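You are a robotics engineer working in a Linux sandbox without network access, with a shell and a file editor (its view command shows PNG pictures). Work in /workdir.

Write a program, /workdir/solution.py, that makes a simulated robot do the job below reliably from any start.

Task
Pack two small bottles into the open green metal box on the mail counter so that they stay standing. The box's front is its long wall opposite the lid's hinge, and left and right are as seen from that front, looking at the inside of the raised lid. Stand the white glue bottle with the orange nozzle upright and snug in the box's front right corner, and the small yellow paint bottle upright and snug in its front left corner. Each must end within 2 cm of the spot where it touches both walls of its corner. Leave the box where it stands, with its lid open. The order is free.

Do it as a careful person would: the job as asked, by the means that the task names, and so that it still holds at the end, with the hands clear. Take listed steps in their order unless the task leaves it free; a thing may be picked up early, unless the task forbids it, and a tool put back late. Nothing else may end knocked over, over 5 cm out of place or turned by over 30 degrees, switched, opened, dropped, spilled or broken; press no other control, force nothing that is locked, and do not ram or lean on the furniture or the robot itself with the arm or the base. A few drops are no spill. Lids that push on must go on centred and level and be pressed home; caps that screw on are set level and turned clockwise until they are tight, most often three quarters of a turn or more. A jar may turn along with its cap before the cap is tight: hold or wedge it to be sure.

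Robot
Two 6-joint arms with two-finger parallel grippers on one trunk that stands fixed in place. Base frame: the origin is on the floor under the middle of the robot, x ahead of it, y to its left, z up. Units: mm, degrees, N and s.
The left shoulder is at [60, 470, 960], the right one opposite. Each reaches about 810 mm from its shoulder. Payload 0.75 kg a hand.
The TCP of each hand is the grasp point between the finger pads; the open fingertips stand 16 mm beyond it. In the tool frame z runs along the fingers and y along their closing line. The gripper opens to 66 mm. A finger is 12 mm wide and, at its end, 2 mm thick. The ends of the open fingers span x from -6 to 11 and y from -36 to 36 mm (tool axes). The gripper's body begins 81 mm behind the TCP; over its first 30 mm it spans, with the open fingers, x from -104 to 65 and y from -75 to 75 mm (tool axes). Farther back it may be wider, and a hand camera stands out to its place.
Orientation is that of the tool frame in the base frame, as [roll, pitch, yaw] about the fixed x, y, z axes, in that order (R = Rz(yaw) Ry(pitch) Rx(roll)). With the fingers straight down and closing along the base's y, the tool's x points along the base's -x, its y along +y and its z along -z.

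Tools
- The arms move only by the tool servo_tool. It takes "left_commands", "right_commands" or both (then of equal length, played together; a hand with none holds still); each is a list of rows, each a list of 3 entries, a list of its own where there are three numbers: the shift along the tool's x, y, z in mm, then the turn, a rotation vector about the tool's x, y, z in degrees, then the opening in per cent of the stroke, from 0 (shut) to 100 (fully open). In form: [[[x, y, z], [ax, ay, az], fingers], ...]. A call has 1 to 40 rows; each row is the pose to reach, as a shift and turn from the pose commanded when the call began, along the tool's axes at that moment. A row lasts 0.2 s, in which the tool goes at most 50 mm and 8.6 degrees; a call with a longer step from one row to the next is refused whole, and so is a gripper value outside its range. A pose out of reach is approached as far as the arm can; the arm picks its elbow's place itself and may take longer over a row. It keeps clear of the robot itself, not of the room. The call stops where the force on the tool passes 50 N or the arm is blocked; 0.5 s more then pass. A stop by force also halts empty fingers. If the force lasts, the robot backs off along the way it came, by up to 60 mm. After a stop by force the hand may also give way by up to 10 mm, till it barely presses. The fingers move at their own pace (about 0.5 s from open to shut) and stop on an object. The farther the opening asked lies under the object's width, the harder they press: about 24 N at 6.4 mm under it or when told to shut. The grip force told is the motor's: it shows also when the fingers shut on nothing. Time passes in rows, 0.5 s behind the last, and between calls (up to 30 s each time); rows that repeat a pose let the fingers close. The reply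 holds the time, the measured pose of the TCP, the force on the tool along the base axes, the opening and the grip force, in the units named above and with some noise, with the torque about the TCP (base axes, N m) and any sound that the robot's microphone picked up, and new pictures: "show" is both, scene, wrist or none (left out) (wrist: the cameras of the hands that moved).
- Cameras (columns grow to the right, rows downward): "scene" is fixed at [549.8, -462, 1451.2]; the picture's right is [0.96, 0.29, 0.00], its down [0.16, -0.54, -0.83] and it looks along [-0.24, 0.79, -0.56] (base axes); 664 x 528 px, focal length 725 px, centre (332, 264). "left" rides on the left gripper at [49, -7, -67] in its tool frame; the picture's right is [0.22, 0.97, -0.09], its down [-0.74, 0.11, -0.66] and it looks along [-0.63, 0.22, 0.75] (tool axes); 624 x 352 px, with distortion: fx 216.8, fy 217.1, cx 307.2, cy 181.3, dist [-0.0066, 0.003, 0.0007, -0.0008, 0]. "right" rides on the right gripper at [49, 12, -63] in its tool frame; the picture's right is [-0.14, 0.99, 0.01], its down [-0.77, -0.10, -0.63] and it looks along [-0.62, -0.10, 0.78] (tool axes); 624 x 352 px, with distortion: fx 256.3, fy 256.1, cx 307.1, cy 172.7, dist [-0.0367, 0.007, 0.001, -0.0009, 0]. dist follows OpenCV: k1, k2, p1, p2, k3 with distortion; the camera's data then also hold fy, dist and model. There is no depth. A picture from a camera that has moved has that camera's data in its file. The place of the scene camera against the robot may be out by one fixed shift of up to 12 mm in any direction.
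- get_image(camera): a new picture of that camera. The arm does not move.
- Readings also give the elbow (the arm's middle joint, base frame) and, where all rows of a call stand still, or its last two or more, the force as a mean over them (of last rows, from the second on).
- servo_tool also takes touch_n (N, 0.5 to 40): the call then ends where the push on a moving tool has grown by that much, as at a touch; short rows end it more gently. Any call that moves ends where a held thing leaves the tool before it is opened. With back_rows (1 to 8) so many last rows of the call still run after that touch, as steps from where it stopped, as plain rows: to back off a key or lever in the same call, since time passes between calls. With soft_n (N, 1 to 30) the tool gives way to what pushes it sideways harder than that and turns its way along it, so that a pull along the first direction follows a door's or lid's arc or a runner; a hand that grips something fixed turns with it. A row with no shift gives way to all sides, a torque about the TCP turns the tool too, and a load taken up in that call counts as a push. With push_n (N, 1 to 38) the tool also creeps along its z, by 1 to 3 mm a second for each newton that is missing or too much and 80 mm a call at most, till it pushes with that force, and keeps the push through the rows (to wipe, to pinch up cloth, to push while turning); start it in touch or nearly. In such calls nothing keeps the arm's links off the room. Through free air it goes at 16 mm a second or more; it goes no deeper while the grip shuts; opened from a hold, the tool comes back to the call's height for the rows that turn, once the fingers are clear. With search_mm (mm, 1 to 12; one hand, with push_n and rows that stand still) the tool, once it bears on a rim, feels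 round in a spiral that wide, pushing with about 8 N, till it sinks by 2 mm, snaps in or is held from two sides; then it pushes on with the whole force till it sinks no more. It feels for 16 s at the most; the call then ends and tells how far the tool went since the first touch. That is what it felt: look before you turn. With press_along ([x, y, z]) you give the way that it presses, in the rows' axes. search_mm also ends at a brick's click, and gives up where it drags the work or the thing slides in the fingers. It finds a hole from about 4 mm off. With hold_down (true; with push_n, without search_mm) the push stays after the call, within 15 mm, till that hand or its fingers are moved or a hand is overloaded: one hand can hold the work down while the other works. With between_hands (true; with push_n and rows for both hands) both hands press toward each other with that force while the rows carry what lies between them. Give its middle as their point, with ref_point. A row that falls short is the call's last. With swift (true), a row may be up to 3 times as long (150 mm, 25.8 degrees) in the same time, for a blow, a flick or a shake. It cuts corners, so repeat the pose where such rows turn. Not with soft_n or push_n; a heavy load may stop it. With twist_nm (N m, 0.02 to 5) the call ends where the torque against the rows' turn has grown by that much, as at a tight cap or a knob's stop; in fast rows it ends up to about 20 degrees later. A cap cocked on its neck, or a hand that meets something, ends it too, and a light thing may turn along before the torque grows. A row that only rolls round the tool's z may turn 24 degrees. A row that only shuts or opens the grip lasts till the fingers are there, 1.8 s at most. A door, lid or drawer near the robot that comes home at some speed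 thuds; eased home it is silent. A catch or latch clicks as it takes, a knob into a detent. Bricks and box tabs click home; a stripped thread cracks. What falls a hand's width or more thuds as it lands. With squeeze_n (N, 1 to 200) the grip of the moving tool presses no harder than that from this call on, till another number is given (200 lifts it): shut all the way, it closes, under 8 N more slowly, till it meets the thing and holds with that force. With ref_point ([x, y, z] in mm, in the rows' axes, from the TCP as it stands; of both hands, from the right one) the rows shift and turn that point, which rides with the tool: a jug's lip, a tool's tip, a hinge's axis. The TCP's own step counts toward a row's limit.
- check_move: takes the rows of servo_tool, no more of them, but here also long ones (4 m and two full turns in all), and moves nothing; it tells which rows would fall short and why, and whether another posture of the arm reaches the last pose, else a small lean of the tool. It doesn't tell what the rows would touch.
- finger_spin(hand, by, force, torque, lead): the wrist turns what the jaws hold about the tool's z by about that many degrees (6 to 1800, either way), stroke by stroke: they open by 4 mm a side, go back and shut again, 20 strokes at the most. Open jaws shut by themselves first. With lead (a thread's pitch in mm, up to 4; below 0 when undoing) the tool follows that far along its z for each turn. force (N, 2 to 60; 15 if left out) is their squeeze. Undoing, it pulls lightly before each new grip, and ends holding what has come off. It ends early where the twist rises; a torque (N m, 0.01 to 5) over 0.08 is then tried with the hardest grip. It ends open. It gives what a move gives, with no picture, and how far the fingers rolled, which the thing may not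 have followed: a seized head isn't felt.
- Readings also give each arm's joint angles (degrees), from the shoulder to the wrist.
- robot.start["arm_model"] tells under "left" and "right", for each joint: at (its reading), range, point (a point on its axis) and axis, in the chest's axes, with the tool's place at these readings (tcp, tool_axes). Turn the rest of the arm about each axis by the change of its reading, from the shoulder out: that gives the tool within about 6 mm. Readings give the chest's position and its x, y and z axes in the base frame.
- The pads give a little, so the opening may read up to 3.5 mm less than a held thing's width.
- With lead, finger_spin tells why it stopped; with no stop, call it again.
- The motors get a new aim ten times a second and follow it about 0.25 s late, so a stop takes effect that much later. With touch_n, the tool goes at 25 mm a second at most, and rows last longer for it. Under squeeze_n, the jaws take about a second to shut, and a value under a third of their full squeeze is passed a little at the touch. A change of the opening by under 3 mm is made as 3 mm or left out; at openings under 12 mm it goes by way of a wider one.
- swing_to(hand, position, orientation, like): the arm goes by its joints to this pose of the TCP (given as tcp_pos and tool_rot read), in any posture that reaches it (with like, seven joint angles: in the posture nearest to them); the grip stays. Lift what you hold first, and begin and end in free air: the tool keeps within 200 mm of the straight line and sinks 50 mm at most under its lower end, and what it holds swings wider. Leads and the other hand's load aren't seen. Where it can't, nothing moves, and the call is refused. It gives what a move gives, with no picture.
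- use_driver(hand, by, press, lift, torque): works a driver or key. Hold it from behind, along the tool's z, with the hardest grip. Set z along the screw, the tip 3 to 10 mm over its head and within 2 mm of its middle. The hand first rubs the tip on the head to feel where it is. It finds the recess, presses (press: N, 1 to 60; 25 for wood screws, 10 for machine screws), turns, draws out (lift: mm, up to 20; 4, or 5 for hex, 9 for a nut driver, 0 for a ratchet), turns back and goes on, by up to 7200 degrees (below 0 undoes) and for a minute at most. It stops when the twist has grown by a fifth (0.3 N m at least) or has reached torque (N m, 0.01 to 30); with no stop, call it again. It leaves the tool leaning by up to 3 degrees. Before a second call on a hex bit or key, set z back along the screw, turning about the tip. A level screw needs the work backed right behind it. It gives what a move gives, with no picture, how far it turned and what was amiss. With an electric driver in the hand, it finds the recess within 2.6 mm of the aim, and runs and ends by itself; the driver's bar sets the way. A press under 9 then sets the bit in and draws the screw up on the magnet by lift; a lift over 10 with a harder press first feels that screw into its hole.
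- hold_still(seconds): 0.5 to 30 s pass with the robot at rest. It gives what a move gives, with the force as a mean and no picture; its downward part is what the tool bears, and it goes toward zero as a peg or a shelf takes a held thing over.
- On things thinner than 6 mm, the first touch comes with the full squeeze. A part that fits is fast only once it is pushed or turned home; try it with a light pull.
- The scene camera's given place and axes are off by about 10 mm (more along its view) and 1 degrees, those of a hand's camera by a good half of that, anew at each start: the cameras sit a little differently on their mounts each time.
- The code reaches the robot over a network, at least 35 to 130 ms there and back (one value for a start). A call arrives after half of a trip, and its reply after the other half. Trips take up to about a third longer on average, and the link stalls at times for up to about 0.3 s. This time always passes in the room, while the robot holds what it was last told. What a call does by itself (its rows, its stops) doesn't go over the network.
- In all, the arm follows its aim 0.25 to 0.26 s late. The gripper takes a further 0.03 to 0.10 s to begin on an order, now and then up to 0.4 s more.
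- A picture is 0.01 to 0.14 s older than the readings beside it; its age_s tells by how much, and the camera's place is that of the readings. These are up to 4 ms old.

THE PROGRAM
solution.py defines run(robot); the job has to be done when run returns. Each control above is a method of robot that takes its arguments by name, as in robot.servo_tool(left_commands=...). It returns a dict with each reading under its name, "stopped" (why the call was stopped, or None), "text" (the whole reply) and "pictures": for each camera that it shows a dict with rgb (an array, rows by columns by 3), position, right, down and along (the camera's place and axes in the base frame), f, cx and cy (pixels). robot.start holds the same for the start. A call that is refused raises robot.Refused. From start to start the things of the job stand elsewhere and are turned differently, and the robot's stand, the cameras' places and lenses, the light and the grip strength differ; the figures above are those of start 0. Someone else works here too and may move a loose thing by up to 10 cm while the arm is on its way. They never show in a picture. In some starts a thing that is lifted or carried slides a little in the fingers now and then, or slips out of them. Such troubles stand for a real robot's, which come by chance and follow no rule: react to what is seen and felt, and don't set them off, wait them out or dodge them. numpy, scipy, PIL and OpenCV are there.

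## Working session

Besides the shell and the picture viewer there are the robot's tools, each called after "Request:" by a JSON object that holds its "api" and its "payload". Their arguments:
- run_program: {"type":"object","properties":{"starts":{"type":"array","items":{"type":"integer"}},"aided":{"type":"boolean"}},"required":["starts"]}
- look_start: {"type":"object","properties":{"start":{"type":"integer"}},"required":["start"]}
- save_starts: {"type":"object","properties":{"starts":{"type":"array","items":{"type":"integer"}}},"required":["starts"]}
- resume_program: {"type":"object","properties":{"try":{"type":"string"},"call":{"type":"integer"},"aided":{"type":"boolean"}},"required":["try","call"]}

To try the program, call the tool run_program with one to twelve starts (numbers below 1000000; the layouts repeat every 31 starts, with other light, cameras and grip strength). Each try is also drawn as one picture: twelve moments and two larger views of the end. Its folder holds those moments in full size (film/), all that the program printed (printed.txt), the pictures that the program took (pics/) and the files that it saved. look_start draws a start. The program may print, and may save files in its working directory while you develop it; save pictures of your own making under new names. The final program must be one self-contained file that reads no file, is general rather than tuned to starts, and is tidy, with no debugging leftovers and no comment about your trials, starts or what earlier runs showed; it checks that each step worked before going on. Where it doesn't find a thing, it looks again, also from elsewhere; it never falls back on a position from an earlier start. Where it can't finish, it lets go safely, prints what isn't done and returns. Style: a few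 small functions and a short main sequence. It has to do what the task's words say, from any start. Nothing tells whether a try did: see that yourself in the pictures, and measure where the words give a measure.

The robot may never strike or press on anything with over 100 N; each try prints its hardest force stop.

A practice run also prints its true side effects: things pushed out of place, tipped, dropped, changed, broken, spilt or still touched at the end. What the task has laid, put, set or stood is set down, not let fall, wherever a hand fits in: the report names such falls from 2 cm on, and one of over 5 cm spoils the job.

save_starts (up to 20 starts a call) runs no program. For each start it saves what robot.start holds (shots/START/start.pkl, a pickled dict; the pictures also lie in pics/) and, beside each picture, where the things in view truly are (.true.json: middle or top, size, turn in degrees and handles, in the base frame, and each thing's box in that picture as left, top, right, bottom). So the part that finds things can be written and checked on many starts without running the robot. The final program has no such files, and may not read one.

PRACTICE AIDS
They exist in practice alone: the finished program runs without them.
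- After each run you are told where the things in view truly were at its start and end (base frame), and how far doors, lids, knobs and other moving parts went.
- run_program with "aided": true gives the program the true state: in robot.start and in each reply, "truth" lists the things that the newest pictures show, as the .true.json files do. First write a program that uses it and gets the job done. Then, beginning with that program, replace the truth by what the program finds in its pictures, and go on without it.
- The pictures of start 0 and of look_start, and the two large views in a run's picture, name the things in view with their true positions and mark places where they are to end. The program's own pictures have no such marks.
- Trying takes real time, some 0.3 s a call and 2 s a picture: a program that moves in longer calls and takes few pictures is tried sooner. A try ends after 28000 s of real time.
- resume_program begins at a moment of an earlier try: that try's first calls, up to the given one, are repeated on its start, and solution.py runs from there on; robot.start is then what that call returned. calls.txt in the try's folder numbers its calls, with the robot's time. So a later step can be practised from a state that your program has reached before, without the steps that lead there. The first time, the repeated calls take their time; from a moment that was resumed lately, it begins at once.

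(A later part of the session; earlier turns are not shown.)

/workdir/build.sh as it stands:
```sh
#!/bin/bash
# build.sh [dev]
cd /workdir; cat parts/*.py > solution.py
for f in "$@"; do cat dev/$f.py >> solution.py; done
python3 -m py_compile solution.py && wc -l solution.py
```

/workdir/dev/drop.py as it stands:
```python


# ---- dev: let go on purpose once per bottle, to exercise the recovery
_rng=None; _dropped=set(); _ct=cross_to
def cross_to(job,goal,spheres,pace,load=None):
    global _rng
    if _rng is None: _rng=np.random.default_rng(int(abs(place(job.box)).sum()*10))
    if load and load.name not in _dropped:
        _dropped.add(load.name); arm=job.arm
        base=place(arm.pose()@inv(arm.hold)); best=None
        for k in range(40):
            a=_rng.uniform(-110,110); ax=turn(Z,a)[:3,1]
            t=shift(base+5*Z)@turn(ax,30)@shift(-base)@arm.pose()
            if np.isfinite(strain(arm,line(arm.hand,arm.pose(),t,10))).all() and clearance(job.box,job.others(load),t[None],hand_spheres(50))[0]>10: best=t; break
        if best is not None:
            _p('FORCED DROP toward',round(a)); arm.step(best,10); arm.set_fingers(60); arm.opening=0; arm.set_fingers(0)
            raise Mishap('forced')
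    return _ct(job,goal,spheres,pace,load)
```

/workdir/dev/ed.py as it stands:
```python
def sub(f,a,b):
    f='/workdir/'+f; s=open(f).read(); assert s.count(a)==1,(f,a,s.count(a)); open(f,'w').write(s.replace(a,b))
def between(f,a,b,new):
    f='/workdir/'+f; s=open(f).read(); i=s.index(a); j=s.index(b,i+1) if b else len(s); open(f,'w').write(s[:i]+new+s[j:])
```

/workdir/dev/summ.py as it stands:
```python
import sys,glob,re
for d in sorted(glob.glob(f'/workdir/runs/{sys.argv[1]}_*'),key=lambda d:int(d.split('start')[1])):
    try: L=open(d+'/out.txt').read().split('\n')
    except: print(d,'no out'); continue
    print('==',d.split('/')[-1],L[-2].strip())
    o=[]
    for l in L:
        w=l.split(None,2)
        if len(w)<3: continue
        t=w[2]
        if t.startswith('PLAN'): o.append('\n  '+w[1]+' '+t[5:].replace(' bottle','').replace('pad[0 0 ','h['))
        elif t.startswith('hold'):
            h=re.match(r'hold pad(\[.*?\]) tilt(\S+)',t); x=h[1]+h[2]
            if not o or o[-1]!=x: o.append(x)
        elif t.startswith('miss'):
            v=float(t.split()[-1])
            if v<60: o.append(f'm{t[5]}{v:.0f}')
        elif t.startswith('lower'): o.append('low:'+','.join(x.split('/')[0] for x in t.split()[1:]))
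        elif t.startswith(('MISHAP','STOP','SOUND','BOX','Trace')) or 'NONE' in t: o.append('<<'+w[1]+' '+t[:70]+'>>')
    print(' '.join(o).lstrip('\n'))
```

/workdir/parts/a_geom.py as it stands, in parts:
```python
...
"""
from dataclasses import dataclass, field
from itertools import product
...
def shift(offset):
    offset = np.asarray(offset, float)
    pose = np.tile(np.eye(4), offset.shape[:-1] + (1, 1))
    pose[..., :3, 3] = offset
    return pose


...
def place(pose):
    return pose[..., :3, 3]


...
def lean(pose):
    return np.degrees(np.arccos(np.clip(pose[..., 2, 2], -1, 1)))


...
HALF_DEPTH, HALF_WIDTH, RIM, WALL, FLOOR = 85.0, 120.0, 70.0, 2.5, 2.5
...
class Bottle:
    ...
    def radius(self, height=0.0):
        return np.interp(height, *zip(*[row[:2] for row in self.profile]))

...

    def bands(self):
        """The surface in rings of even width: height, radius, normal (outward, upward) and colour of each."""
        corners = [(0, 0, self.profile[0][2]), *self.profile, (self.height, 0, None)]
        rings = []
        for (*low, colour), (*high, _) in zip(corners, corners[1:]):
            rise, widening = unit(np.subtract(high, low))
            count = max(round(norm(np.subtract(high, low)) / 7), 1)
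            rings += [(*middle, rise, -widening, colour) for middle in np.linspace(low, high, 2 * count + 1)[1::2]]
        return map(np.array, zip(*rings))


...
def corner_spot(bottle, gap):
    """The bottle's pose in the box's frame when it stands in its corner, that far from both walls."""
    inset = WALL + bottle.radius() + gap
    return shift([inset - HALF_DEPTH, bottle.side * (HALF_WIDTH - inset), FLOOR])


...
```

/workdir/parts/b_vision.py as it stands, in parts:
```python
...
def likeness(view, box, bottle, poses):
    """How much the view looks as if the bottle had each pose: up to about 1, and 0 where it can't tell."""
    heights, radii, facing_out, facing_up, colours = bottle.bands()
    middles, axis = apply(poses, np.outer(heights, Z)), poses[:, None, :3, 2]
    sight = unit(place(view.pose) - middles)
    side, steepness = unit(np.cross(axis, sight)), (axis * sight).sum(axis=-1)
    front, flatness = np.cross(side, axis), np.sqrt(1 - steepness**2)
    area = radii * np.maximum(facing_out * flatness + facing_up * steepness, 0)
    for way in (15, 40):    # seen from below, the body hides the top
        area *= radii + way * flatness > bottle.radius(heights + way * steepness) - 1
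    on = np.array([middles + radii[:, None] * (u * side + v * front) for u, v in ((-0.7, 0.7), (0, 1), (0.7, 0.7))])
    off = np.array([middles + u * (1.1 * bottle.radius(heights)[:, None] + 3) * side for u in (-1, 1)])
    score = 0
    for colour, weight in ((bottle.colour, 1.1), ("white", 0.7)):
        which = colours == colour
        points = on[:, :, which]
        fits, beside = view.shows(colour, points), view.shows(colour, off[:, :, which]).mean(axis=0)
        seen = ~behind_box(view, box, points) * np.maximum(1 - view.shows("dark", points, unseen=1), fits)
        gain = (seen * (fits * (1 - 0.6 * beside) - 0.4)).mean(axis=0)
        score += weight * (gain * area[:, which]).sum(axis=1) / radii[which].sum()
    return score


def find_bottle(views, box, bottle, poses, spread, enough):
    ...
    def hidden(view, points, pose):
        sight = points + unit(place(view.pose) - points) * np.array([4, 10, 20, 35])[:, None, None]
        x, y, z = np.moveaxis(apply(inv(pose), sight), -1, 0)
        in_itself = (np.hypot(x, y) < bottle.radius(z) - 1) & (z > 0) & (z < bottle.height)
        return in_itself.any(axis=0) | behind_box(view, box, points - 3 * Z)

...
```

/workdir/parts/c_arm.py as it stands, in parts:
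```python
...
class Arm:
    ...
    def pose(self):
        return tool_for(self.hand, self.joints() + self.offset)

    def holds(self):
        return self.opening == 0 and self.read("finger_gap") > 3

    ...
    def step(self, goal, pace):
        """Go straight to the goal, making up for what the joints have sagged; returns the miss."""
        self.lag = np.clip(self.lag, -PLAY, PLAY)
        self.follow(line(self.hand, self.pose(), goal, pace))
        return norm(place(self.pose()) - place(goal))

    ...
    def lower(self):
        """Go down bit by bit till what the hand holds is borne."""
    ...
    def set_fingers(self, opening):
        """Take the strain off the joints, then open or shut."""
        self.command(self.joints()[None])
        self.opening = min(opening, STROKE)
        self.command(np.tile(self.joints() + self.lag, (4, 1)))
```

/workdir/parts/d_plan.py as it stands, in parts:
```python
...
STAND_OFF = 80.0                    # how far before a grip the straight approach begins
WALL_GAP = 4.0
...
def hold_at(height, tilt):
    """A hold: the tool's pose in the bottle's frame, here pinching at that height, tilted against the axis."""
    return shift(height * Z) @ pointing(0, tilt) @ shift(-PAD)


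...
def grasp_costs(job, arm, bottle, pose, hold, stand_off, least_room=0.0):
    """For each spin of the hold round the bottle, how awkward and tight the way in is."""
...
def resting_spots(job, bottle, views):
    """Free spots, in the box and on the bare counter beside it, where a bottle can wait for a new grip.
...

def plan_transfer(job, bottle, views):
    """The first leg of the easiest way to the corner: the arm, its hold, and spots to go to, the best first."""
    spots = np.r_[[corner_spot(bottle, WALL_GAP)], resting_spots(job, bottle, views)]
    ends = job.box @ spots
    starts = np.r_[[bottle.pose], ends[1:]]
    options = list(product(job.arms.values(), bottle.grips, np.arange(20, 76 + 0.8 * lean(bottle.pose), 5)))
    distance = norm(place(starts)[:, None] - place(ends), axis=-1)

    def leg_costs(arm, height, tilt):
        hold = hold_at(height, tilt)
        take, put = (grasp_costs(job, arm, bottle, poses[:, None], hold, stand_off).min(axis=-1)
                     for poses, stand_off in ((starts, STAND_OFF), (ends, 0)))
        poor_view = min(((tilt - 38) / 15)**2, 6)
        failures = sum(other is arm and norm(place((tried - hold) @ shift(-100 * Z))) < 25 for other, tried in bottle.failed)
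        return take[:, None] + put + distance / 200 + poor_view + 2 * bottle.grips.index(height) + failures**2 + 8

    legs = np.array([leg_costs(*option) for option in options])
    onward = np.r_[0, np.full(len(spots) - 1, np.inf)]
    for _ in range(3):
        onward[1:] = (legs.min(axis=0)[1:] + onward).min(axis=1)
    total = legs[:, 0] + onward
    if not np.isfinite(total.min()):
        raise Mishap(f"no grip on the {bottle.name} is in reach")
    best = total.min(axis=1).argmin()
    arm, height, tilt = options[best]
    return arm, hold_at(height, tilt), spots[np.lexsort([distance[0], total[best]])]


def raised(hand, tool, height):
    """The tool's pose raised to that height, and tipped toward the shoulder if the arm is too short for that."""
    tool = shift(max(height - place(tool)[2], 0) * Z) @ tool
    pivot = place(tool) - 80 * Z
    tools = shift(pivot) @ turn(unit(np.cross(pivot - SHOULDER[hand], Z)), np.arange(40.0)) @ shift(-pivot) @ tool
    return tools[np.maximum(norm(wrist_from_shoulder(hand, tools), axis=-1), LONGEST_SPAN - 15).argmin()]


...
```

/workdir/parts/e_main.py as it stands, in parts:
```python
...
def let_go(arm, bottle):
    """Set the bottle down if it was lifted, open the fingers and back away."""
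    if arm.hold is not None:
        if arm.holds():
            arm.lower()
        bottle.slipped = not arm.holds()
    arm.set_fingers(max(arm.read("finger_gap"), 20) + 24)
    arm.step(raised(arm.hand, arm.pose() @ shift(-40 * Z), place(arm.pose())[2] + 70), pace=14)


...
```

```bash
cd /workdir && cat > dev/z.py <<'E'
from ed import *
A,B,C,D,M=['parts/'+x+'.py' for x in ('a_geom','b_vision','c_arm','d_plan','e_main')]
sub(A,'from dataclasses import','from contextlib import suppress\nfrom dataclasses import')
sub(A,'''    def bands(self):''','''    def contains(self, radius, height):
        return (radius < self.radius(height) - 1) & (height > 0) & (height < self.height)

    def bands(self):''')
sub(B,'area *= radii + way * flatness > bottle.radius(heights + way * steepness) - 1','area *= ~bottle.contains(radii + way * flatness, heights + way * steepness)')
sub(B,'''        in_itself = (np.hypot(x, y) < bottle.radius(z) - 1) & (z > 0) & (z < bottle.height)
        return in_itself.any(axis=0)''','''        return bottle.contains(np.hypot(x, y), z).any(axis=0)''')
sub(M,'''        if arm.holds():
            arm.lower()
''','''        if arm.holds():
            with suppress(Mishap):
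                arm.lower()
''')
E
cd dev && python3 z.py && cd .. && ./build.sh spy
```

```text
1125 solution.py
```

Request:
{"api": "resume_program", "payload": {"try": "015_start129", "call": 136, "aided": true}}

```text
start 129: the program ran to its end; ended at 440 s after 144 calls; force stops 0; side effects: none; picture: runs/016_start129/film.png
truly, at the start (base frame, mm): glue bottle middle [590.0, 24.0, 921.0], turned -97.0 degrees; cash box inside top [539.0, 235.0, 854.0], turned -87.0 degrees; acrylic paint bottle middle [549.0, -88.0, 900.0], turned 134.0 degrees; invoice middle [636.0, -631.0, 852.0], its own corners [[535.0, -775.0, 852.0], [750.0, -766.0, 852.0], [738.0, -487.0, 852.0], [522.0, -497.0, 852.0]], 100% lying open; cash box middle [539.0, 235.0, 886.0], turned -87.0 degrees; label maker clear key middle [580.0, -446.0, 879.0], slid to -0.0 (shut 0.0, open 3.0); label maker L key middle [602.0, -454.0, 879.0], slid to -0.0 (shut 0.0, open 3.0); label maker P key middle [622.0, -466.0, 879.0], slid to -0.0 (shut 0.0, open 3.0); label maker M key middle [583.0, -424.0, 879.0], slid to -0.0 (shut 0.0, open 3.0); label maker K key middle [603.0, -436.0, 879.0], slid to -0.0 (shut 0.0, open 3.0); label maker O key middle [622.0, -448.0, 879.0], slid to -0.0 (shut 0.0, open 3.0); label maker N key middle [584.0, -406.0, 879.0], slid to -0.0 (shut 0.0, open 3.0); cash box lid middle [653.0, 240.0, 1005.0], turned to 105.0 degrees (shut 0.0, open 105.0); label maker J key middle [603.0, -419.0, 879.0], slid to -0.0 (shut 0.0, open 3.0); label maker I key middle [623.0, -431.0, 879.0], slid to -0.0 (shut 0.0, open 3.0); label maker B key middle [584.0, -389.0, 879.0], slid to -0.0 (shut 0.0, open 3.0)
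truly, at the end (base frame, mm): glue bottle middle [493.0, 141.0, 924.0], turned -101.0 degrees; acrylic paint bottle middle [478.0, 327.0, 903.0], turned 159.0 degrees; outgoing parcel middle [527.0, 685.0, 896.0], turned -83.0 degrees; tape roll middle [523.0, 447.0, 863.0], turned -82.0 degrees; label maker print key middle [579.0, -465.0, 879.0], slid to -0.0 (shut 0.0, open 3.0); label maker clear key middle [580.0, -446.0, 879.0], slid to -0.0 (shut 0.0, open 3.0); label maker M key middle [583.0, -424.0, 879.0], slid to -0.0 (shut 0.0, open 3.0); label maker N key middle [584.0, -406.0, 879.0], slid to -0.0 (shut 0.0, open 3.0); label maker L key middle [602.0, -454.0, 879.0], slid to -0.0 (shut 0.0, open 3.0); label maker B key middle [584.0, -389.0, 879.0], slid to -0.0 (shut 0.0, open 3.0); label maker K key middle [603.0, -436.0, 879.0], slid to -0.0 (shut 0.0, open 3.0); label maker J key middle [603.0, -419.0, 879.0], slid to -0.0 (shut 0.0, open 3.0); label maker V key middle [585.0, -371.0, 879.0], slid to -0.0 (shut 0.0, open 3.0)
truly, parts that move: label maker clear key slides from 0 (shut) to 3 (open) mm: -0 at the start, -0 to -0 on the way, -0 at the end; label maker L key slides from 0 (shut) to 3 (open) mm: -0 at the start, -0 to -0 on the way, -0 at the end; label maker P key slides from 0 (shut) to 3 (open) mm: -0 at the start, -0 to -0 on the way, -0 at the end; label maker M key slides from 0 (shut) to 3 (open) mm: -0 at the start, -0 to -0 on the way, -0 at the end; label maker K key slides from 0 (shut) to 3 (open) mm: -0 at the start, -0 to -0 on the way, -0 at the end; label maker O key slides from 0 (shut) to 3 (open) mm: -0 at the start, -0 to -0 on the way, -0 at the end; label maker N key slides from 0 (shut) to 3 (open) mm: -0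 at the start, -0 to -0 on the way, -0 at the end; cash box lid turns from 0 (shut) to 105 (open) degrees: 105 at the start, 105 to 105 on the way, 105 at the end
Setback with the glue bottle: stopped in row 10 (left hand): the held thing left the tool; the commanded pose is now the measured one
```

Request:
{"api": "resume_program", "payload": {"try": "010_start116", "call": 177, "aided": true}}

```text
start 116: the program ran to its end; ended at 588 s after 200 calls; force stops 1, the hardest at 50 N; side effects: none; picture: runs/017_start116/film.png
truly, at the start (base frame, mm): glue bottle middle [633.0, 4.0, 925.0], turned -158.0 degrees; cash box inside top [584.0, 225.0, 857.0], turned -87.0 degrees; acrylic paint bottle middle [576.0, -101.0, 904.0], turned -117.0 degrees; cash box middle [584.0, 225.0, 890.0], turned -87.0 degrees; cash box lid middle [697.0, 232.0, 1008.0], turned to 105.0 degrees (shut 0.0, open 105.0); label maker switch middle [622.0, -308.0, 887.0], slid to 0.0 (shut 0.0, open 16.0)
truly, at the end (base frame, mm): glue bottle middle [544.0, 131.0, 928.0], turned 141.0 degrees; cash box inside top [584.0, 225.0, 857.0], turned -86.0 degrees; acrylic paint bottle middle [515.0, 316.0, 907.0], turned -28.0 degrees; outgoing parcel middle [565.0, 675.0, 925.0], turned -83.0 degrees; tape roll middle [545.0, 498.0, 867.0], turned -61.0 degrees
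truly, parts that move: cash box lid turns from 0 (shut) to 105 (open) degrees: 105 at the start, 105 to 105 on the way, 105 at the end; label maker switch slides from 0 (shut) to 16 (open) mm: 0 at the start, 0 to 0 on the way, 0 at the end; label maker Z key slides from 0 (shut) to 3 (open) mm: -0 at the start, -0 to -0 on the way, -0 at the end; label maker A key slides from 0 (shut) to 3 (open) mm: -0 at the start, -0 to -0 on the way, -0 at the end; label maker X key slides from 0 (shut) to 3 (open) mm: -0 at the start, -0 to -0 on the way, -0 at the end; label maker Q key slides from 0 (shut) to 3 (open) mm: -0 at the start, -0 to -0 on the way, -0 at the end; label maker S key slides from 0 (shut) to 3 (open) mm: -0 at the start, -0 to -0 on the way, -0 at the end; label maker C key slides from 0 (shut) to 3 (open) mm: -0 at the start, -0 to -0 on the way, -0 at the end
Setback with the glue bottle: stopped in row 9 (right hand): the force on the tool passed its limit at 50 N (the readings are from after the stop); the commanded pose is now the measured one
```

Request:
{"api": "resume_program", "payload": {"try": "010_start113", "call": 178, "aided": true}}

```text
start 113: the program ran to its end; ended at 425 s after 109 calls; force stops 0; side effects: none; picture: runs/018_start113/film.png
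truly, at the start (base frame, mm): glue bottle middle [563.0, -54.0, 931.0], turned 160.0 degrees; cash box inside top [556.0, 179.0, 864.0], turned -91.0 degrees; acrylic paint bottle middle [513.0, -135.0, 910.0], turned 7.0 degrees; cash box middle [556.0, 179.0, 896.0], turned -91.0 degrees; cash box lid middle [670.0, 177.0, 1015.0], turned to 105.0 degrees (shut 0.0, open 105.0); tape roll middle [578.0, 437.0, 873.0], turned -32.0 degrees; label maker switch middle [556.0, -354.0, 893.0], slid to 0.0 (shut 0.0, open 16.0); label maker Z key middle [574.0, -353.0, 889.0], slid to -0.0 (shut 0.0, open 3.0)
truly, at the end (base frame, mm): glue bottle middle [501.0, 98.0, 934.0], turned -167.0 degrees; cash box inside top [556.0, 179.0, 864.0], turned -91.0 degrees; acrylic paint bottle middle [504.0, 273.0, 913.0], turned -37.0 degrees; label maker print key middle [544.0, -496.0, 889.0], slid to -0.0 (shut 0.0, open 3.0); label maker clear key middle [547.0, -478.0, 889.0], slid to -0.0 (shut 0.0, open 3.0); label maker M key middle [555.0, -457.0, 889.0], slid to -0.0 (shut 0.0, open 3.0); outgoing parcel middle [573.0, 629.0, 906.0], turned -87.0 degrees; label maker L key middle [569.0, -489.0, 889.0], slid to -0.0 (shut 0.0, open 3.0); label maker N key middle [558.0, -440.0, 889.0], slid to -0.0 (shut 0.0, open 3.0); label maker K key middle [572.0, -472.0, 889.0], slid to -0.0 (shut 0.0, open 3.0); label maker B key middle [561.0, -422.0, 889.0], slid to -0.0 (shut 0.0, open 3.0); label maker J key middle [575.0, -455.0, 889.0], slid to -0.0 (shut 0.0, open 3.0); label maker P key middle [586.0, -504.0, 889.0], slid to -0.0 (shut 0.0, open 3.0); label maker O key middle [590.0, -487.0, 889.0], slid to -0.0 (shut 0.0, open 3.0); label maker V key middle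 [564.0, -405.0, 889.0], slid to -0.0 (shut 0.0, open 3.0); label maker H key middle [579.0, -437.0, 889.0], slid to -0.0 (shut 0.0, open 3.0)
truly, parts that move: cash box lid turns from 0 (shut) to 105 (open) degrees: 105 at the start, 105 to 105 on the way, 105 at the end; label maker switch slides from 0 (shut) to 16 (open) mm: 0 at the start, 0 to 0 on the way, 0 at the end; label maker Z key slides from 0 (shut) to 3 (open) mm: -0 at the start, -0 to -0 on the way, -0 at the end; label maker print key slides from 0 (shut) to 3 (open) mm: -0 at the start, -0 to -0 on the way, -0 at the end; label maker clear key slides from 0 (shut) to 3 (open) mm: -0 at the start, -0 to -0 on the way, -0 at the end; label maker M key slides from 0 (shut) to 3 (open) mm: -0 at the start, -0 to -0 on the way, -0 at the end; label maker L key slides from 0 (shut) to 3 (open) mm: -0 at the start, -0 to -0 on the way, -0 at the end; label maker N key slides from 0 (shut) to 3 (open) mm: -0 at the start, -0 to -0 on the way, -0 at the end
```

```bash
cd /workdir; ls runs | tail -3; for n in 016 017 018; do python3 dev/summ.py $n | cut -c1-400; done
```

```text
016_start129
017_start116
018_start113
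== 016_start129 440.5 c144 end cpu 59
mp10 
  c14 glue right h[25] tilt145 to [-20 -455 26] <<c30 see glue  NONE 0.06 1>> <<c32 see glue  NONE 0.06 1>> <<c37 see glue  NONE 0.01 1>> [-1 -0 25]147 <<c42 see glue  NONE 0.21 1>> [-1 -0 25]147 <<c46 see glue  NONE 0.15 1>> [-1 -0 25]147 <<c48 see glue  NONE 0.23 1>> [-1 -0 25]147 low:,2.6,2.5,-0.1 <<c61 see paint NONE -0.14 2>> 
  c61 glue left h[108] tilt45 to [-52 -88 2] <<c71 see paint NONE 0.05 2>> <<c81 STOP stopped in row 10 (left hand): the held thing left the tool; the >> <<c81 MISHAP in pick_up stopped in row 10 (left hand): the held thing left t>> <<c86 see paint NONE 0.41 2>> <<c92 see paint NONE -0.14 2>> 
  c92 glue left h[108] tilt45 to [-52 -88 2] [-4 3 107]45 [-4 3 108]36 low:,3.4,0.1 <<c134 see paint NONE 0.64 2>> mg7 <<c136 see paint NONE 0.64 2>> mp10 mg9
== 017_start116 587.9 c200 end cpu 74
mp3 
  c14 glue right h[25] tilt130 to [-20 -455 26] <<c34 see glue  NONE 0.29 1>> <<c40 STOP stopped in row 9 (right hand): the force on the tool passed its l>> <<c40 MISHAP in pick_up stopped in row 9 (right hand): the force on the tool>> low:,3.6,0.2 
  c51 glue right h[25] tilt130 to [-69 -336 26] <<c71 see glue  NONE 0.04 1>> [1 -0 24]130 <<c77 see glue  NONE 0.04 1>> [1 -0 24]130 <<c81 see glue  NONE 0.07 1>> [1 -0 24]130 <<c83 see glue  NONE 0.07 1>> [1 -0 24]130 low:,3.1,2.2,-0.0 
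  c98 glue right h[108] tilt70 to [-52 -88 2] [1 1 110]54 [1 1 110]45 <<c121 MISHAP in best_grasp there is no room or reach for the hand at the glu>> [1 1 110]45 <<c122 MISHAP in best_grasp there is no room or reach for the hand at the glu>> [1 1 110]45 [1 1 111]40 low:,5.3,0.4 
  c148 glue left h[108] tilt50 to [-52 -88 2] [-0 -0 108]50 [-0 -0 108]51 [-0 -0 108]50 low:,0.9,0.4,0.2 <<c190 see paint NONE 0.30 2>> mg10 <<c192 see paint NONE 0.29 2>> mp3 mg10
== 018_start113 424.7 c109 end cpu 49
mp12 
  c19 glue right h[25] tilt120 to [-69 -336 26] [1 1 23]31 [-3 -1 29]61 [-3 -1 30]61 low:,7.1,0.9 
  c64 glue right h[108] tilt60 to [-52 -88 2] [-0 -0 109]60 [-0 -0 109]59 [-0 -0 109]60 low:,-1.6,5.0,4.9,0.3 mg5 mp12 mg6
```

```bash
cd /workdir && sed -n '/ c34 /,/ c46 /p' runs/017_start116/out.txt | grep -v "see paint" | cut -c1-150 | head -12; echo; sed -n '/ c19 /,/ c64 /p' runs/018_start113/out.txt | grep -v "see paint" | cut -c1-150 | head -24;  echo; sed -n '/ c92 /,/ c134 /p' runs/016_start129/out.txt | grep -v "see paint" | cut -c1-150 | head -24
```

```text
 321.3 c34    see glue  NONE 0.29 1
 327.4 c39   fingers 0 gap 46.2 at [53 -258 26] q [38 -17 24 -1 36 -47]
 329.7 c40 STOP stopped in row 9 (right hand): the force on the tool passed its limit at 50 N (the readings are from after the stop); the commanded po
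 329.7 c40 MISHAP in pick_up stopped in row 9 (right hand): the force on the tool passed its limit at 50 N (the readings are from after the stop); the
 331.7 c42   lower /[35,-285,32] 3.6/7N[36,-285,28] 0.2/7N[37,-284,28]
 334.1 c44   fingers 70 gap 65.8 at [48 -264 26] q [38 -20 30 -2 32 -46]
 336.8 c47    see glue  [31 -284 26] L89 2.06 2 err[1 -2 3]tilt89
 343.5 c51    see glue  [32 -286 30] L90 3.40 2 err[1 -4 5]tilt89
 343.5 c51 miss glue bottle inf
 343.5 c51 PLAN glue bottle right pad[0 0 25] tilt130 to [-69 -336 26]
 357.5 c56    see glue  [31 -284 27] L89 2.33 2 err[0 -2 3]tilt89
 357.5 c57    see glue  [29 -284 27] L90 0.79 1 err[-1 -3 3]tilt89

 283.9 c19    see glue  [-24 -238 27] L89 2.81 2 err[2 -1 2]tilt89
 283.9 c19 miss glue bottle inf
 283.9 c19 PLAN glue bottle right pad[0 0 25] tilt120 to [-69 -336 26]
 296.7 c21     step 30 [4 -3 -11] F [-7 -6 2]
 297.6 c22     step 30 [1 -0 -15] F [15 14 -0]
 299.6 c26    see glue  [-25 -241 22] L87 1.15 2 err[0 -3 -1]tilt89
 299.6 c27    see glue  [-23 -246 24] L88 0.87 1 err[4 -10 1]tilt89
 306.4 c31    see glue  [-23 -246 25] L88 0.83 1 err[3 -10 1]tilt89
 309.6 c34    see glue  [-23 -246 26] L88 0.56 1 err[3 -11 3]tilt89
 312.4 c36   fingers 0 gap 46.2 at [1 -238 25] q [41 -37 53 0 38 25]
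 316.2 c38    see glue  [-5 -227 101] L13 0.38 1 err[-42 -26 44]tilt89
 316.2 c38   hold pad[1 1 23] tilt31 gap 46.2 off [-1.8 -0.1 0.8 3.8 -0.4 -2.1]
 323.6 c40     step 18 [-0 5 11] F [-9 -2 5]
 324.8 c43    see glue  [-74 -330 59] L113 0.78 1 err[-4 -1 2]tilt113
 324.8 c43   hold pad[-3 -1 29] tilt61 gap 46.0 off [-1.8 -0.1 0.8 3.8 -0.4 -2.1]
 327.4 c44     step 18 [1 -3 -12] F [-1 -1 -9]
 330.9 c48    see glue  [-70 -335 66] L90 0.81 1 err[-4 -2 1]tilt90
 330.9 c48   hold pad[-3 -1 30] tilt61 gap 46.0 off [-1.8 -0.1 0.8 3.8 -0.4 -2.1]
 334.9 c51    see glue  [-69 -335 40] L90 0.87 1 err[-5 -3 0]tilt89
 334.9 c51   hold pad[-3 -1 30] tilt61 gap 46.0 off [-1.8 -0.1 0.8 3.8 -0.4 -2.1]
 339.7 c55   lower /[-69,-335,33] 7.1/6N[-70,-335,26] 0.9/12N[-69,-334,25]
 342.1 c57   fingers 70 gap 65.9 at [-48 -356 28] q [23 -36 50 27 80 60]
 344.6 c60    see glue  [-72 -338 25] L89 2.06 2 err[-3 -1 1]tilt89

 352.8 c92    see glue  [-12 -459 26] L90 2.29 2 err[2 -3 1]tilt89
 352.8 c92 miss glue bottle inf
 352.8 c92 PLAN glue bottle left pad[0 0 108] tilt45 to [-52 -88 2]
 373.5 c97     step 30 [1 3 -21] F [-15 17 -1]
 374.6 c98     step 30 [0 0 -19] F [2 -1 -6]
 377.4 c102    see glue  [-11 -461 28] L90 1.68 2 err[5 -5 2]tilt89
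 377.4 c103    see glue  [-12 -456 40] L90 0.74 1 err[1 -1 15]tilt89
 382.2 c105    see glue  [-13 -459 40] L90 0.94 1 err[0 -3 15]tilt89
 384.4 c107    see glue  [-12 -460 40] L90 0.95 1 err[1 -4 15]tilt89
 387.2 c109   fingers 0 gap 23.2 at [-14 -353 44] q [-48 -18 28 -13 26 -118]
 390.9 c110     step 12.0 [-0 -1 -16] F [25 -26 -1]
 392.3 c112    see glue  [-16 -453 160] L95 0.84 1 err[1 -2 13]tilt94
 392.3 c112   hold pad[-4 3 107] tilt45 gap 23.2 off [-1.0 -1.2 1.7 1.3 -2.9 0.5]
 404.4 c118    see glue  [-27 -83 95] L9 1.22 1 err[-1 -1 5]tilt8
 404.4 c118   hold pad[-4 3 108] tilt36 gap 23.2 off [-1.0 -1.2 1.7 1.3 -2.9 0.5]
 408.3 c122    see glue  [-39 -72 74] L1 1.38 1 err[-2 -0 3]tilt1
 408.3 c122   hold pad[-4 3 108] tilt36 gap 23.2 off [-0.8 -1.1 2.0 1.4 -2.7 0.4]
 412.0 c124    see glue  [-41 -76 16] L1 1.39 1 err[-3 0 3]tilt1
 412.0 c124   hold pad[-4 3 108] tilt36 gap 23.2 off [-0.8 -1.0 2.1 1.3 -2.6 0.4]
 418.4 c129   lower /[-55,-89,9] 3.4/7N[-56,-90,6] 0.1/10N[-54,-91,6]
 420.8 c131   fingers 47 gap 47.3 at [-58 -88 114] q [-36 -63 83 -3 36 1]
```

```bash
cd /workdir; cat > dev/z.py <<'E'
from ed import *
A,B,C,D,M=['parts/'+x+'.py' for x in ('a_geom','b_vision','c_arm','d_plan','e_main')]
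between(D,'def plan_transfer(','    legs = np.array','''def hold_cost(arm, bottle, height, tilt):
    """How little a hold is liked: for a poor view, a lesser grip, or because much the same one has failed."""
    wrist = shift(-100 * Z)
    failures = sum(other is arm and norm(place(tried @ wrist) - place(hold_at(height, tilt) @ wrist)) < 25
                   for other, tried in bottle.failed)
    return min(((tilt - 38) / 15)**2, 6) + 2 * bottle.grips.index(height) + failures**2


def plan_transfer(job, bottle, views):
    """The first leg of the easiest way to the corner: the arm, its hold, and spots to go to, the best first."""
    spots = np.r_[[corner_spot(bottle, WALL_GAP)], resting_spots(job, bottle, views)]
    ends = job.box @ spots
    starts = np.r_[[bottle.pose], ends[1:]]
    options = list(product(job.arms.values(), bottle.grips, np.arange(20, 76 + 0.8 * lean(bottle.pose), 5)))
    distance = norm(place(starts)[:, None] - place(ends), axis=-1)
    near_edge = (place(spots)[:, 0] < -30) & (abs(place(spots)[:, 1]) > HALF_WIDTH)

    def leg_costs(arm, height, tilt):
        take, put = (grasp_costs(job, arm, bottle, poses[:, None], hold_at(height, tilt), stand_off).min(axis=-1)
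                     for poses, stand_off in ((starts, STAND_OFF), (ends, 0)))
        return 8 + take[:, None] + put + distance / 200 + 3 * near_edge + hold_cost(arm, bottle, height, tilt)

''')
E
cd dev && python3 z.py && python3 t_plan.py 1 | cut -c1-200 | sed 's/^\([0-9]*\) \[[^]]*\]/\1/'
```

```text
0 | pl h90 t40 tw3,-10 s548 p43,19 | gl h108 t40 tw1,4 s543 p45,26 
1 | pr h90 t40 tw-0,4 s545 p38,41 [ -51 -205]| pl h90 t35 tw0,6 s538 p50,30 | gl h108 t45 tw5,-2 s557 p40,23 
2 | pl h90 t55 tw-11,-41 s578 p22,113 | gl h108 t45 tw-3,-1 s578 p41,20 
3 | pr h90 t40 tw-3,3 s534 p35,38 [ -51 -175]| pl h90 t45 tw4,10 s564 p37,19 | gr h108 t55 tw8,-5 s559 p15,26 
4 | pr h90 t45 tw-1,0 s546 p27,35 [-51 -86]| pl h90 t45 tw-1,5 s546 p36,20 | gr h108 t45 tw-1,0 s549 p36,37 
5 | pl h90 t55 tw-12,40 s584 p23,115 | gl h108 t45 tw4,7 s569 p39,20 
6 | pl h90 t55 tw10,-46 s565 p22,108 | gl h108 t45 tw2,3 s552 p39,24 
7 | pr h90 t45 tw-1,3 s542 p31,34 [ -51 -175]| pl h90 t45 tw-2,3 s573 p39,19 | gr h108 t60 tw19,-10 s564 p13,21 
8 | pl h90 t55 tw3,-42 s578 p22,114 | gl h108 t45 tw2,-5 s571 p41,23 
9 | pr h90 t45 tw-0,6 s548 p25,34 [-51 -23]| pl h90 t40 tw-5,-6 s537 p41,26 | gr h108 t45 tw1,0 s537 p35,30 
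10 | pr h90 t50 tw2,-7 s558 p21,30 [ -20 -205]| pl h90 t40 tw1,1 s556 p44,20 | gr h108 t55 tw-5,-10 s575 p24,23 [ -20 -205]| gl h108 t45 tw2,6 s545 p37,23 
12 | pr h90 t40 tw-1,4 s533 p32,37 [-51 -86]| pl h90 t35 tw1,-6 s544 p50,30 | gr h108 t40 tw-4,4 s536 p40,40 
13 | pr h90 t40 tw-6,4 s547 p37,41 [ -51 -175]| pl h90 t40 tw-3,-5 s540 p43,24 | gl h108 t50 tw-2,-2 s578 p34,18 
14 | pr h90 t50 tw-4,-2 s545 p20,27 [ -51 -175]| pl h90 t35 tw-3,4 s494 p45,27 | gl h108 t40 tw-2,-3 s555 p47,28 
16 | pr h90 t40 tw-1,-3 s538 p35,38 [ -51 -175]| pl h90 t45 tw-6,-8 s564 p36,17 | gr h108 t55 tw10,0 s561 p15,25 
17 | pl h90 t45 tw-1,8 s581 p40,14 | gl h108 t50 tw2,-9 s566 p32,15 
18 | pl h90 t55 tw9,-43 s560 p20,112 | gl h108 t45 tw4,6 s570 p40,22 
19 | pr h90 t40 tw1,-2 s537 p39,39 [ -51 -175]| pl h90 t35 tw-3,-5 s541 p51,30 | gl h108 t50 tw-3,-6 s559 p31,16 
20 | pr h90 t40 tw2,-4 s541 p35,40 [ -51 -175]| pl h90 t40 tw1,1 s534 p42,22 | gr h108 t55 tw-9,-1 s564 p17,27 
21 | pr h90 t40 tw-2,-4 s541 p34,39 [ -51 -175]| pl h90 t45 tw3,9 s578 p38,19 | gr h108 t55 tw11,-1 s565 p17,26 
22 | pl h90 t55 tw4,49 s577 p22,102 | gl h108 t50 tw5,-14 s583 p34,16 
23 | pr h90 t50 tw6,6 s545 p20,27 [ -51 -205]| pl h90 t40 tw1,-3 s552 p43,21 | gl h108 t55 tw5,-45 s585 p25,11 
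24 | pl h90 t60 tw25,-47 s582 p15,114 | gl h108 t45 tw-3,8 s556 p38,22 
25 | pr h90 t55 tw1,5 s558 p13,24 [-51 -86]| pl h90 t45 tw5,-3 s570 p38,20 | gr h108 t55 tw1,5 s563 p23,26 
27 | pl h90 t55 tw6,51 s591 p24,96 | gl h108 t50 tw8,9 s558 p30,17 
28 | pr h90 t50 tw-11,5 s555 p18,29 [-51 -86]| pl h90 t45 tw-2,-1 s553 p35,21 | gr h108 t50 tw-4,5 s557 p27,32 
29 | pr h90 t35 tw-4,2 s525 p48,42 [ -51 -265]| pl h90 t45 tw2,10 s591 p41,16 | gl h108 t55 tw-4,-19 s587 p26,10 
30 | pr h90 t50 tw-15,-4 s559 p17,30 [-51 -86]| pl h90 t35 tw-2,-3 s530 p49,33 | gr h108 t50 tw3,-4 s562 p24,33 
46 | pr h90 t45 tw0,-0 s549 p23,34 [-51 -86]| pl h90 t35 tw2,5 s536 p49,30 | gr h108 t45 tw-7,-0 s552 p33,37 
1.679863691329956
```

```bash
cd /workdir && cat > dev/z.py <<'E'
from ed import *
A,B,C,D,M=['parts/'+x+'.py' for x in ('a_geom','b_vision','c_arm','d_plan','e_main')]
sub(D,'    near_edge = (place(spots)[:, 0] < -30) & (abs(place(spots)[:, 1]) > HALF_WIDTH)\n','')
sub(D,' + 3 * near_edge','')
sub('dev/drop.py',"arm.set_fingers(60); arm.opening=0; arm.set_fingers(0)","arm.set_fingers(60); arm.step(raised(arm.hand,arm.pose(),place(arm.pose())[2]+60),20); arm.set_fingers(0)")
E
cd dev && python3 z.py && cd .. && ./build.sh spy drop
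```

```text
1148 solution.py
```

Request:
{"api": "run_program", "payload": {"starts": [134,135,136,137,138,139], "aided": true}}

```text
start 134: the simulator could not run this start; take another

start 135: the simulator could not run this start; take another

start 136: the simulator could not run this start; take another

start 137: the simulator could not run this start; take another

start 138: the simulator could not run this start; take another

start 139: the simulator could not run this start; take another
```

```bash
cd /workdir; python3 dev/summ.py 019 | sed 's/<<c[0-9]* see [a-z]* *NONE [^>]*>> *//g' | cut -c1-260
```

```text
(no output)
```

```bash
cd /workdir; df -h . | tail -1; du -sh runs shots; ls runs | tail -4; python3 -c "import solution; print('imports ok')"
```

```text
/dev/vda        252G  4.5G   77G   6% /
2.6G	runs
340M	shots
015_start133
016_start129
017_start116
018_start113
imports ok
```

Request:
{"api": "run_program", "payload": {"starts": [140], "aided": true}}

```text
start 140: the program ran to its end; ended at 652 s after 396 calls; force stops 0; side effects: glue bottle tipped; picture: runs/020_start140/film.png
truly, at the start (base frame, mm): glue bottle middle [593.0, -90.0, 920.0], turned -84.0 degrees; cash box inside top [603.0, 139.0, 853.0], turned -95.0 degrees; acrylic paint bottle middle [571.0, -166.0, 899.0], turned -49.0 degrees; cash box middle [603.0, 139.0, 885.0], turned -95.0 degrees; cash box lid middle [716.0, 129.0, 1004.0], turned to 105.0 degrees (shut 0.0, open 105.0); tape roll middle [626.0, 336.0, 862.0], turned 121.0 degrees; label maker switch middle [546.0, -408.0, 882.0], slid to 0.0 (shut 0.0, open 16.0)
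truly, at the end (base frame, mm): glue bottle middle [736.0, -43.0, 876.0], turned 69.0 degrees; cash box inside top [603.0, 139.0, 853.0], turned -95.0 degrees; acrylic paint bottle middle [557.0, 237.0, 902.0], turned -163.0 degrees; label maker clear key middle [535.0, -532.0, 877.0], slid to -0.0 (shut 0.0, open 3.0); label maker switch middle [546.0, -408.0, 882.0], slid to 0.0 (shut 0.0, open 16.0); label maker C key middle [557.0, -442.0, 877.0], slid to -0.0 (shut 0.0, open 3.0); label maker X key middle [561.0, -425.0, 877.0], slid to -0.0 (shut 0.0, open 3.0); label maker U key middle [584.0, -507.0, 877.0], slid to -0.0 (shut 0.0, open 3.0); label maker Z key middle [564.0, -408.0, 877.0], slid to -0.0 (shut 0.0, open 3.0); label maker S key middle [581.0, -423.0, 877.0], slid to -0.0 (shut 0.0, open 3.0); label maker R key middle [595.0, -456.0, 877.0], slid to -0.0 (shut 0.0, open 3.0); label maker A key middle [585.0, -406.0, 877.0], slid to -0.0 (shut 0.0, open 3.0); label maker E key middle [599.0, -439.0, 877.0], slid to -0.0 (shut 0.0, open 3.0); label maker middle [592.0, -482.0, 872.0], turned -102.0 degrees; label maker W key middle [602.0, -422.0, 877.0], slid to -0.0 (shut 0.0, open 3.0); label maker Q key middle [606.0, -405.0, 877.0], slid to -0.0 (shut 0.0, open 3.0)
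truly, parts that move: cash box lid turns from 0 (shut) to 105 (open) degrees: 105 at the start, 105 to 105 on the way, 105 at the end; label maker switch slides from 0 (shut) to 16 (open) mm: 0 at the start, 0 to 0 on the way, 0 at the end; label maker print key slides from 0 (shut) to 3 (open) mm: -0 at the start, -0 to -0 on the way, -0 at the end; label maker clear key slides from 0 (shut) to 3 (open) mm: -0 at the start, -0 to -0 on the way, -0 at the end; label maker B key slides from 0 (shut) to 3 (open) mm: -0 at the start, -0 to -0 on the way, -0 at the end; label maker H key slides from 0 (shut) to 3 (open) mm: -0 at the start, -0 to -0 on the way, -0 at the end; label maker C key slides from 0 (shut) to 3 (open) mm: -0 at the start, -0 to -0 on the way, -0 at the end; label maker I key slides from 0 (shut) to 3 (open) mm: -0 at the start, -0 to -0 on the way, -0 at the end
Setback with the paint bottle: the paint bottle has left the fingers
Setback with the paint bottle: stopped in row 13 (right hand): the held thing left the tool; the commanded pose is now the measured one
Setback with the paint bottle: the right hand does not get where it should
Setback with the paint bottle: the paint bottle is not where it was
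Setback with the paint bottle: the paint bottle is not where it was
Setback with the glue bottle: the glue bottle has left the fingers
Setback with the glue bottle: no grip on the glue bottle is in reach
Setback with the glue bottle: no grip on the glue bottle is in reach
Setback with the glue bottle: no grip on the glue bottle is in reach
Setback with the glue bottle: no grip on the glue bottle is in reach
Setback with the glue bottle: no grip on the glue bottle is in reach
Setback with the glue bottle: no grip on the glue bottle is in reach
Setback with the glue bottle: no grip on the glue bottle is in reach
Setback with the glue bottle: no grip on the glue bottle is in reach
Setback with the glue bottle: no grip on the glue bottle is in reach
Setback with the glue bottle: no grip on the glue bottle is in reach
Setback with the glue bottle: no grip on the glue bottle is in reach
Setback with the glue bottle: no grip on the glue bottle is in reach
Setback with the glue bottle: no grip on the glue bottle is in reach
Not done: the glue bottle is not seen standing in its corner.
```

```bash
cd /workdir; python3 dev/summ.py 020 | sed 's/<<c[0-9]* see [a-z]* *NONE [^>]*>> *//g' | cut -c1-260; grep -n "see glue\|FORCED" runs/020_start140/out.txt | tail -32 | head -10 | cut -c1-120
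```

```text
== 020_start140 651.4 c396 end cpu 247

  c31 paint right h[90] tilt40 to [-51 -175 0] [-1 -1 90]35 <<c53 MISHAP in carry forced>> <<c53 MISHAP in check_hold the paint bottle has left the fingers>> 
  c62 paint right h[90] tilt100 to [15 -420 17] <<c79 STOP stopped in row 13 (right hand): the held thing left the tool; the>> <<c79 MISHAP in pick_up stopped in row 13 (right hand): the held thing left >> 
  c88 paint right h[90] tilt105 to [15 -420 17] <<c108 MISHAP in pick_up the right hand does not get where it should>> low:,15.8,9.1,8.0,9.0,7.3,6.4,9.7,8.3,4.1,0.1 
  c127 paint right h[90] tilt60 to [-51 -86 2] <<c134 MISHAP in pick_up the paint bottle is not where it was>> 
  c140 paint right h[90] tilt90 to [15 -420 17] <<c146 MISHAP in pick_up the paint bottle is not where it was>> 
  c152 paint right h[56] tilt105 to [15 -420 17] [-0 -0 53]104 [-2 -0 52]101 [-2 -0 51]101 low:,0.2,0.5,-0.1 
  c197 paint right h[90] tilt55 to [-51 -86 2] [-4 -0 90]55 [-2 -0 90]48 [-3 -0 90]50 [-4 -0 91]51 low:,3.3,0.3 
  c237 glue right h[108] tilt55 to [-52 -88 2] [-0 0 107]55 <<c258 MISHAP in carry forced>> <<c258 MISHAP in check_hold the glue bottle has left the fingers>> <<c267 MISHAP in plan_transfer no grip on the glue bottle is in reach>> <<c273 MISHAP in plan_transfe
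  c305 paint left h[90] tilt35 to [-61 96 2] [0 0 90]35 [0 0 90]36 [-0 0 94]36 [-0 0 94]35 low:,3.3,1.5 mp11 <<c352 MISHAP in plan_transfer no grip on the glue bottle is in reach>> <<c358 MISHAP in plan_transfer no grip on the glue bottle is in reach>> <<c364 
153: 417.5 c267    see glue  [81 -153 26] L89 2.99 2 err[-0 -2 2]tilt89
157: 417.5 c269    see glue  [81 -154 26] L89 3.01 2 err[-0 -2 2]tilt89
159: 428.9 c273    see glue  [81 -154 26] L89 3.07 2 err[-0 -2 2]tilt89
163: 428.9 c275    see glue  [81 -154 26] L89 3.04 2 err[-0 -2 2]tilt89
165: 441.1 c279    see glue  [81 -154 26] L89 3.06 2 err[-0 -2 2]tilt89
169: 441.1 c281    see glue  [81 -154 26] L89 3.05 2 err[-0 -2 2]tilt89
171: 453.3 c285    see glue  [81 -154 26] L89 3.07 2 err[-0 -2 2]tilt89
175: 453.3 c287    see glue  [81 -154 26] L89 3.08 2 err[-0 -2 2]tilt89
177: 465.5 c291    see glue  [81 -154 26] L89 3.07 2 err[-0 -2 2]tilt89
181: 465.5 c293    see glue  [81 -154 26] L89 3.10 2 err[-0 -2 2]tilt89
```

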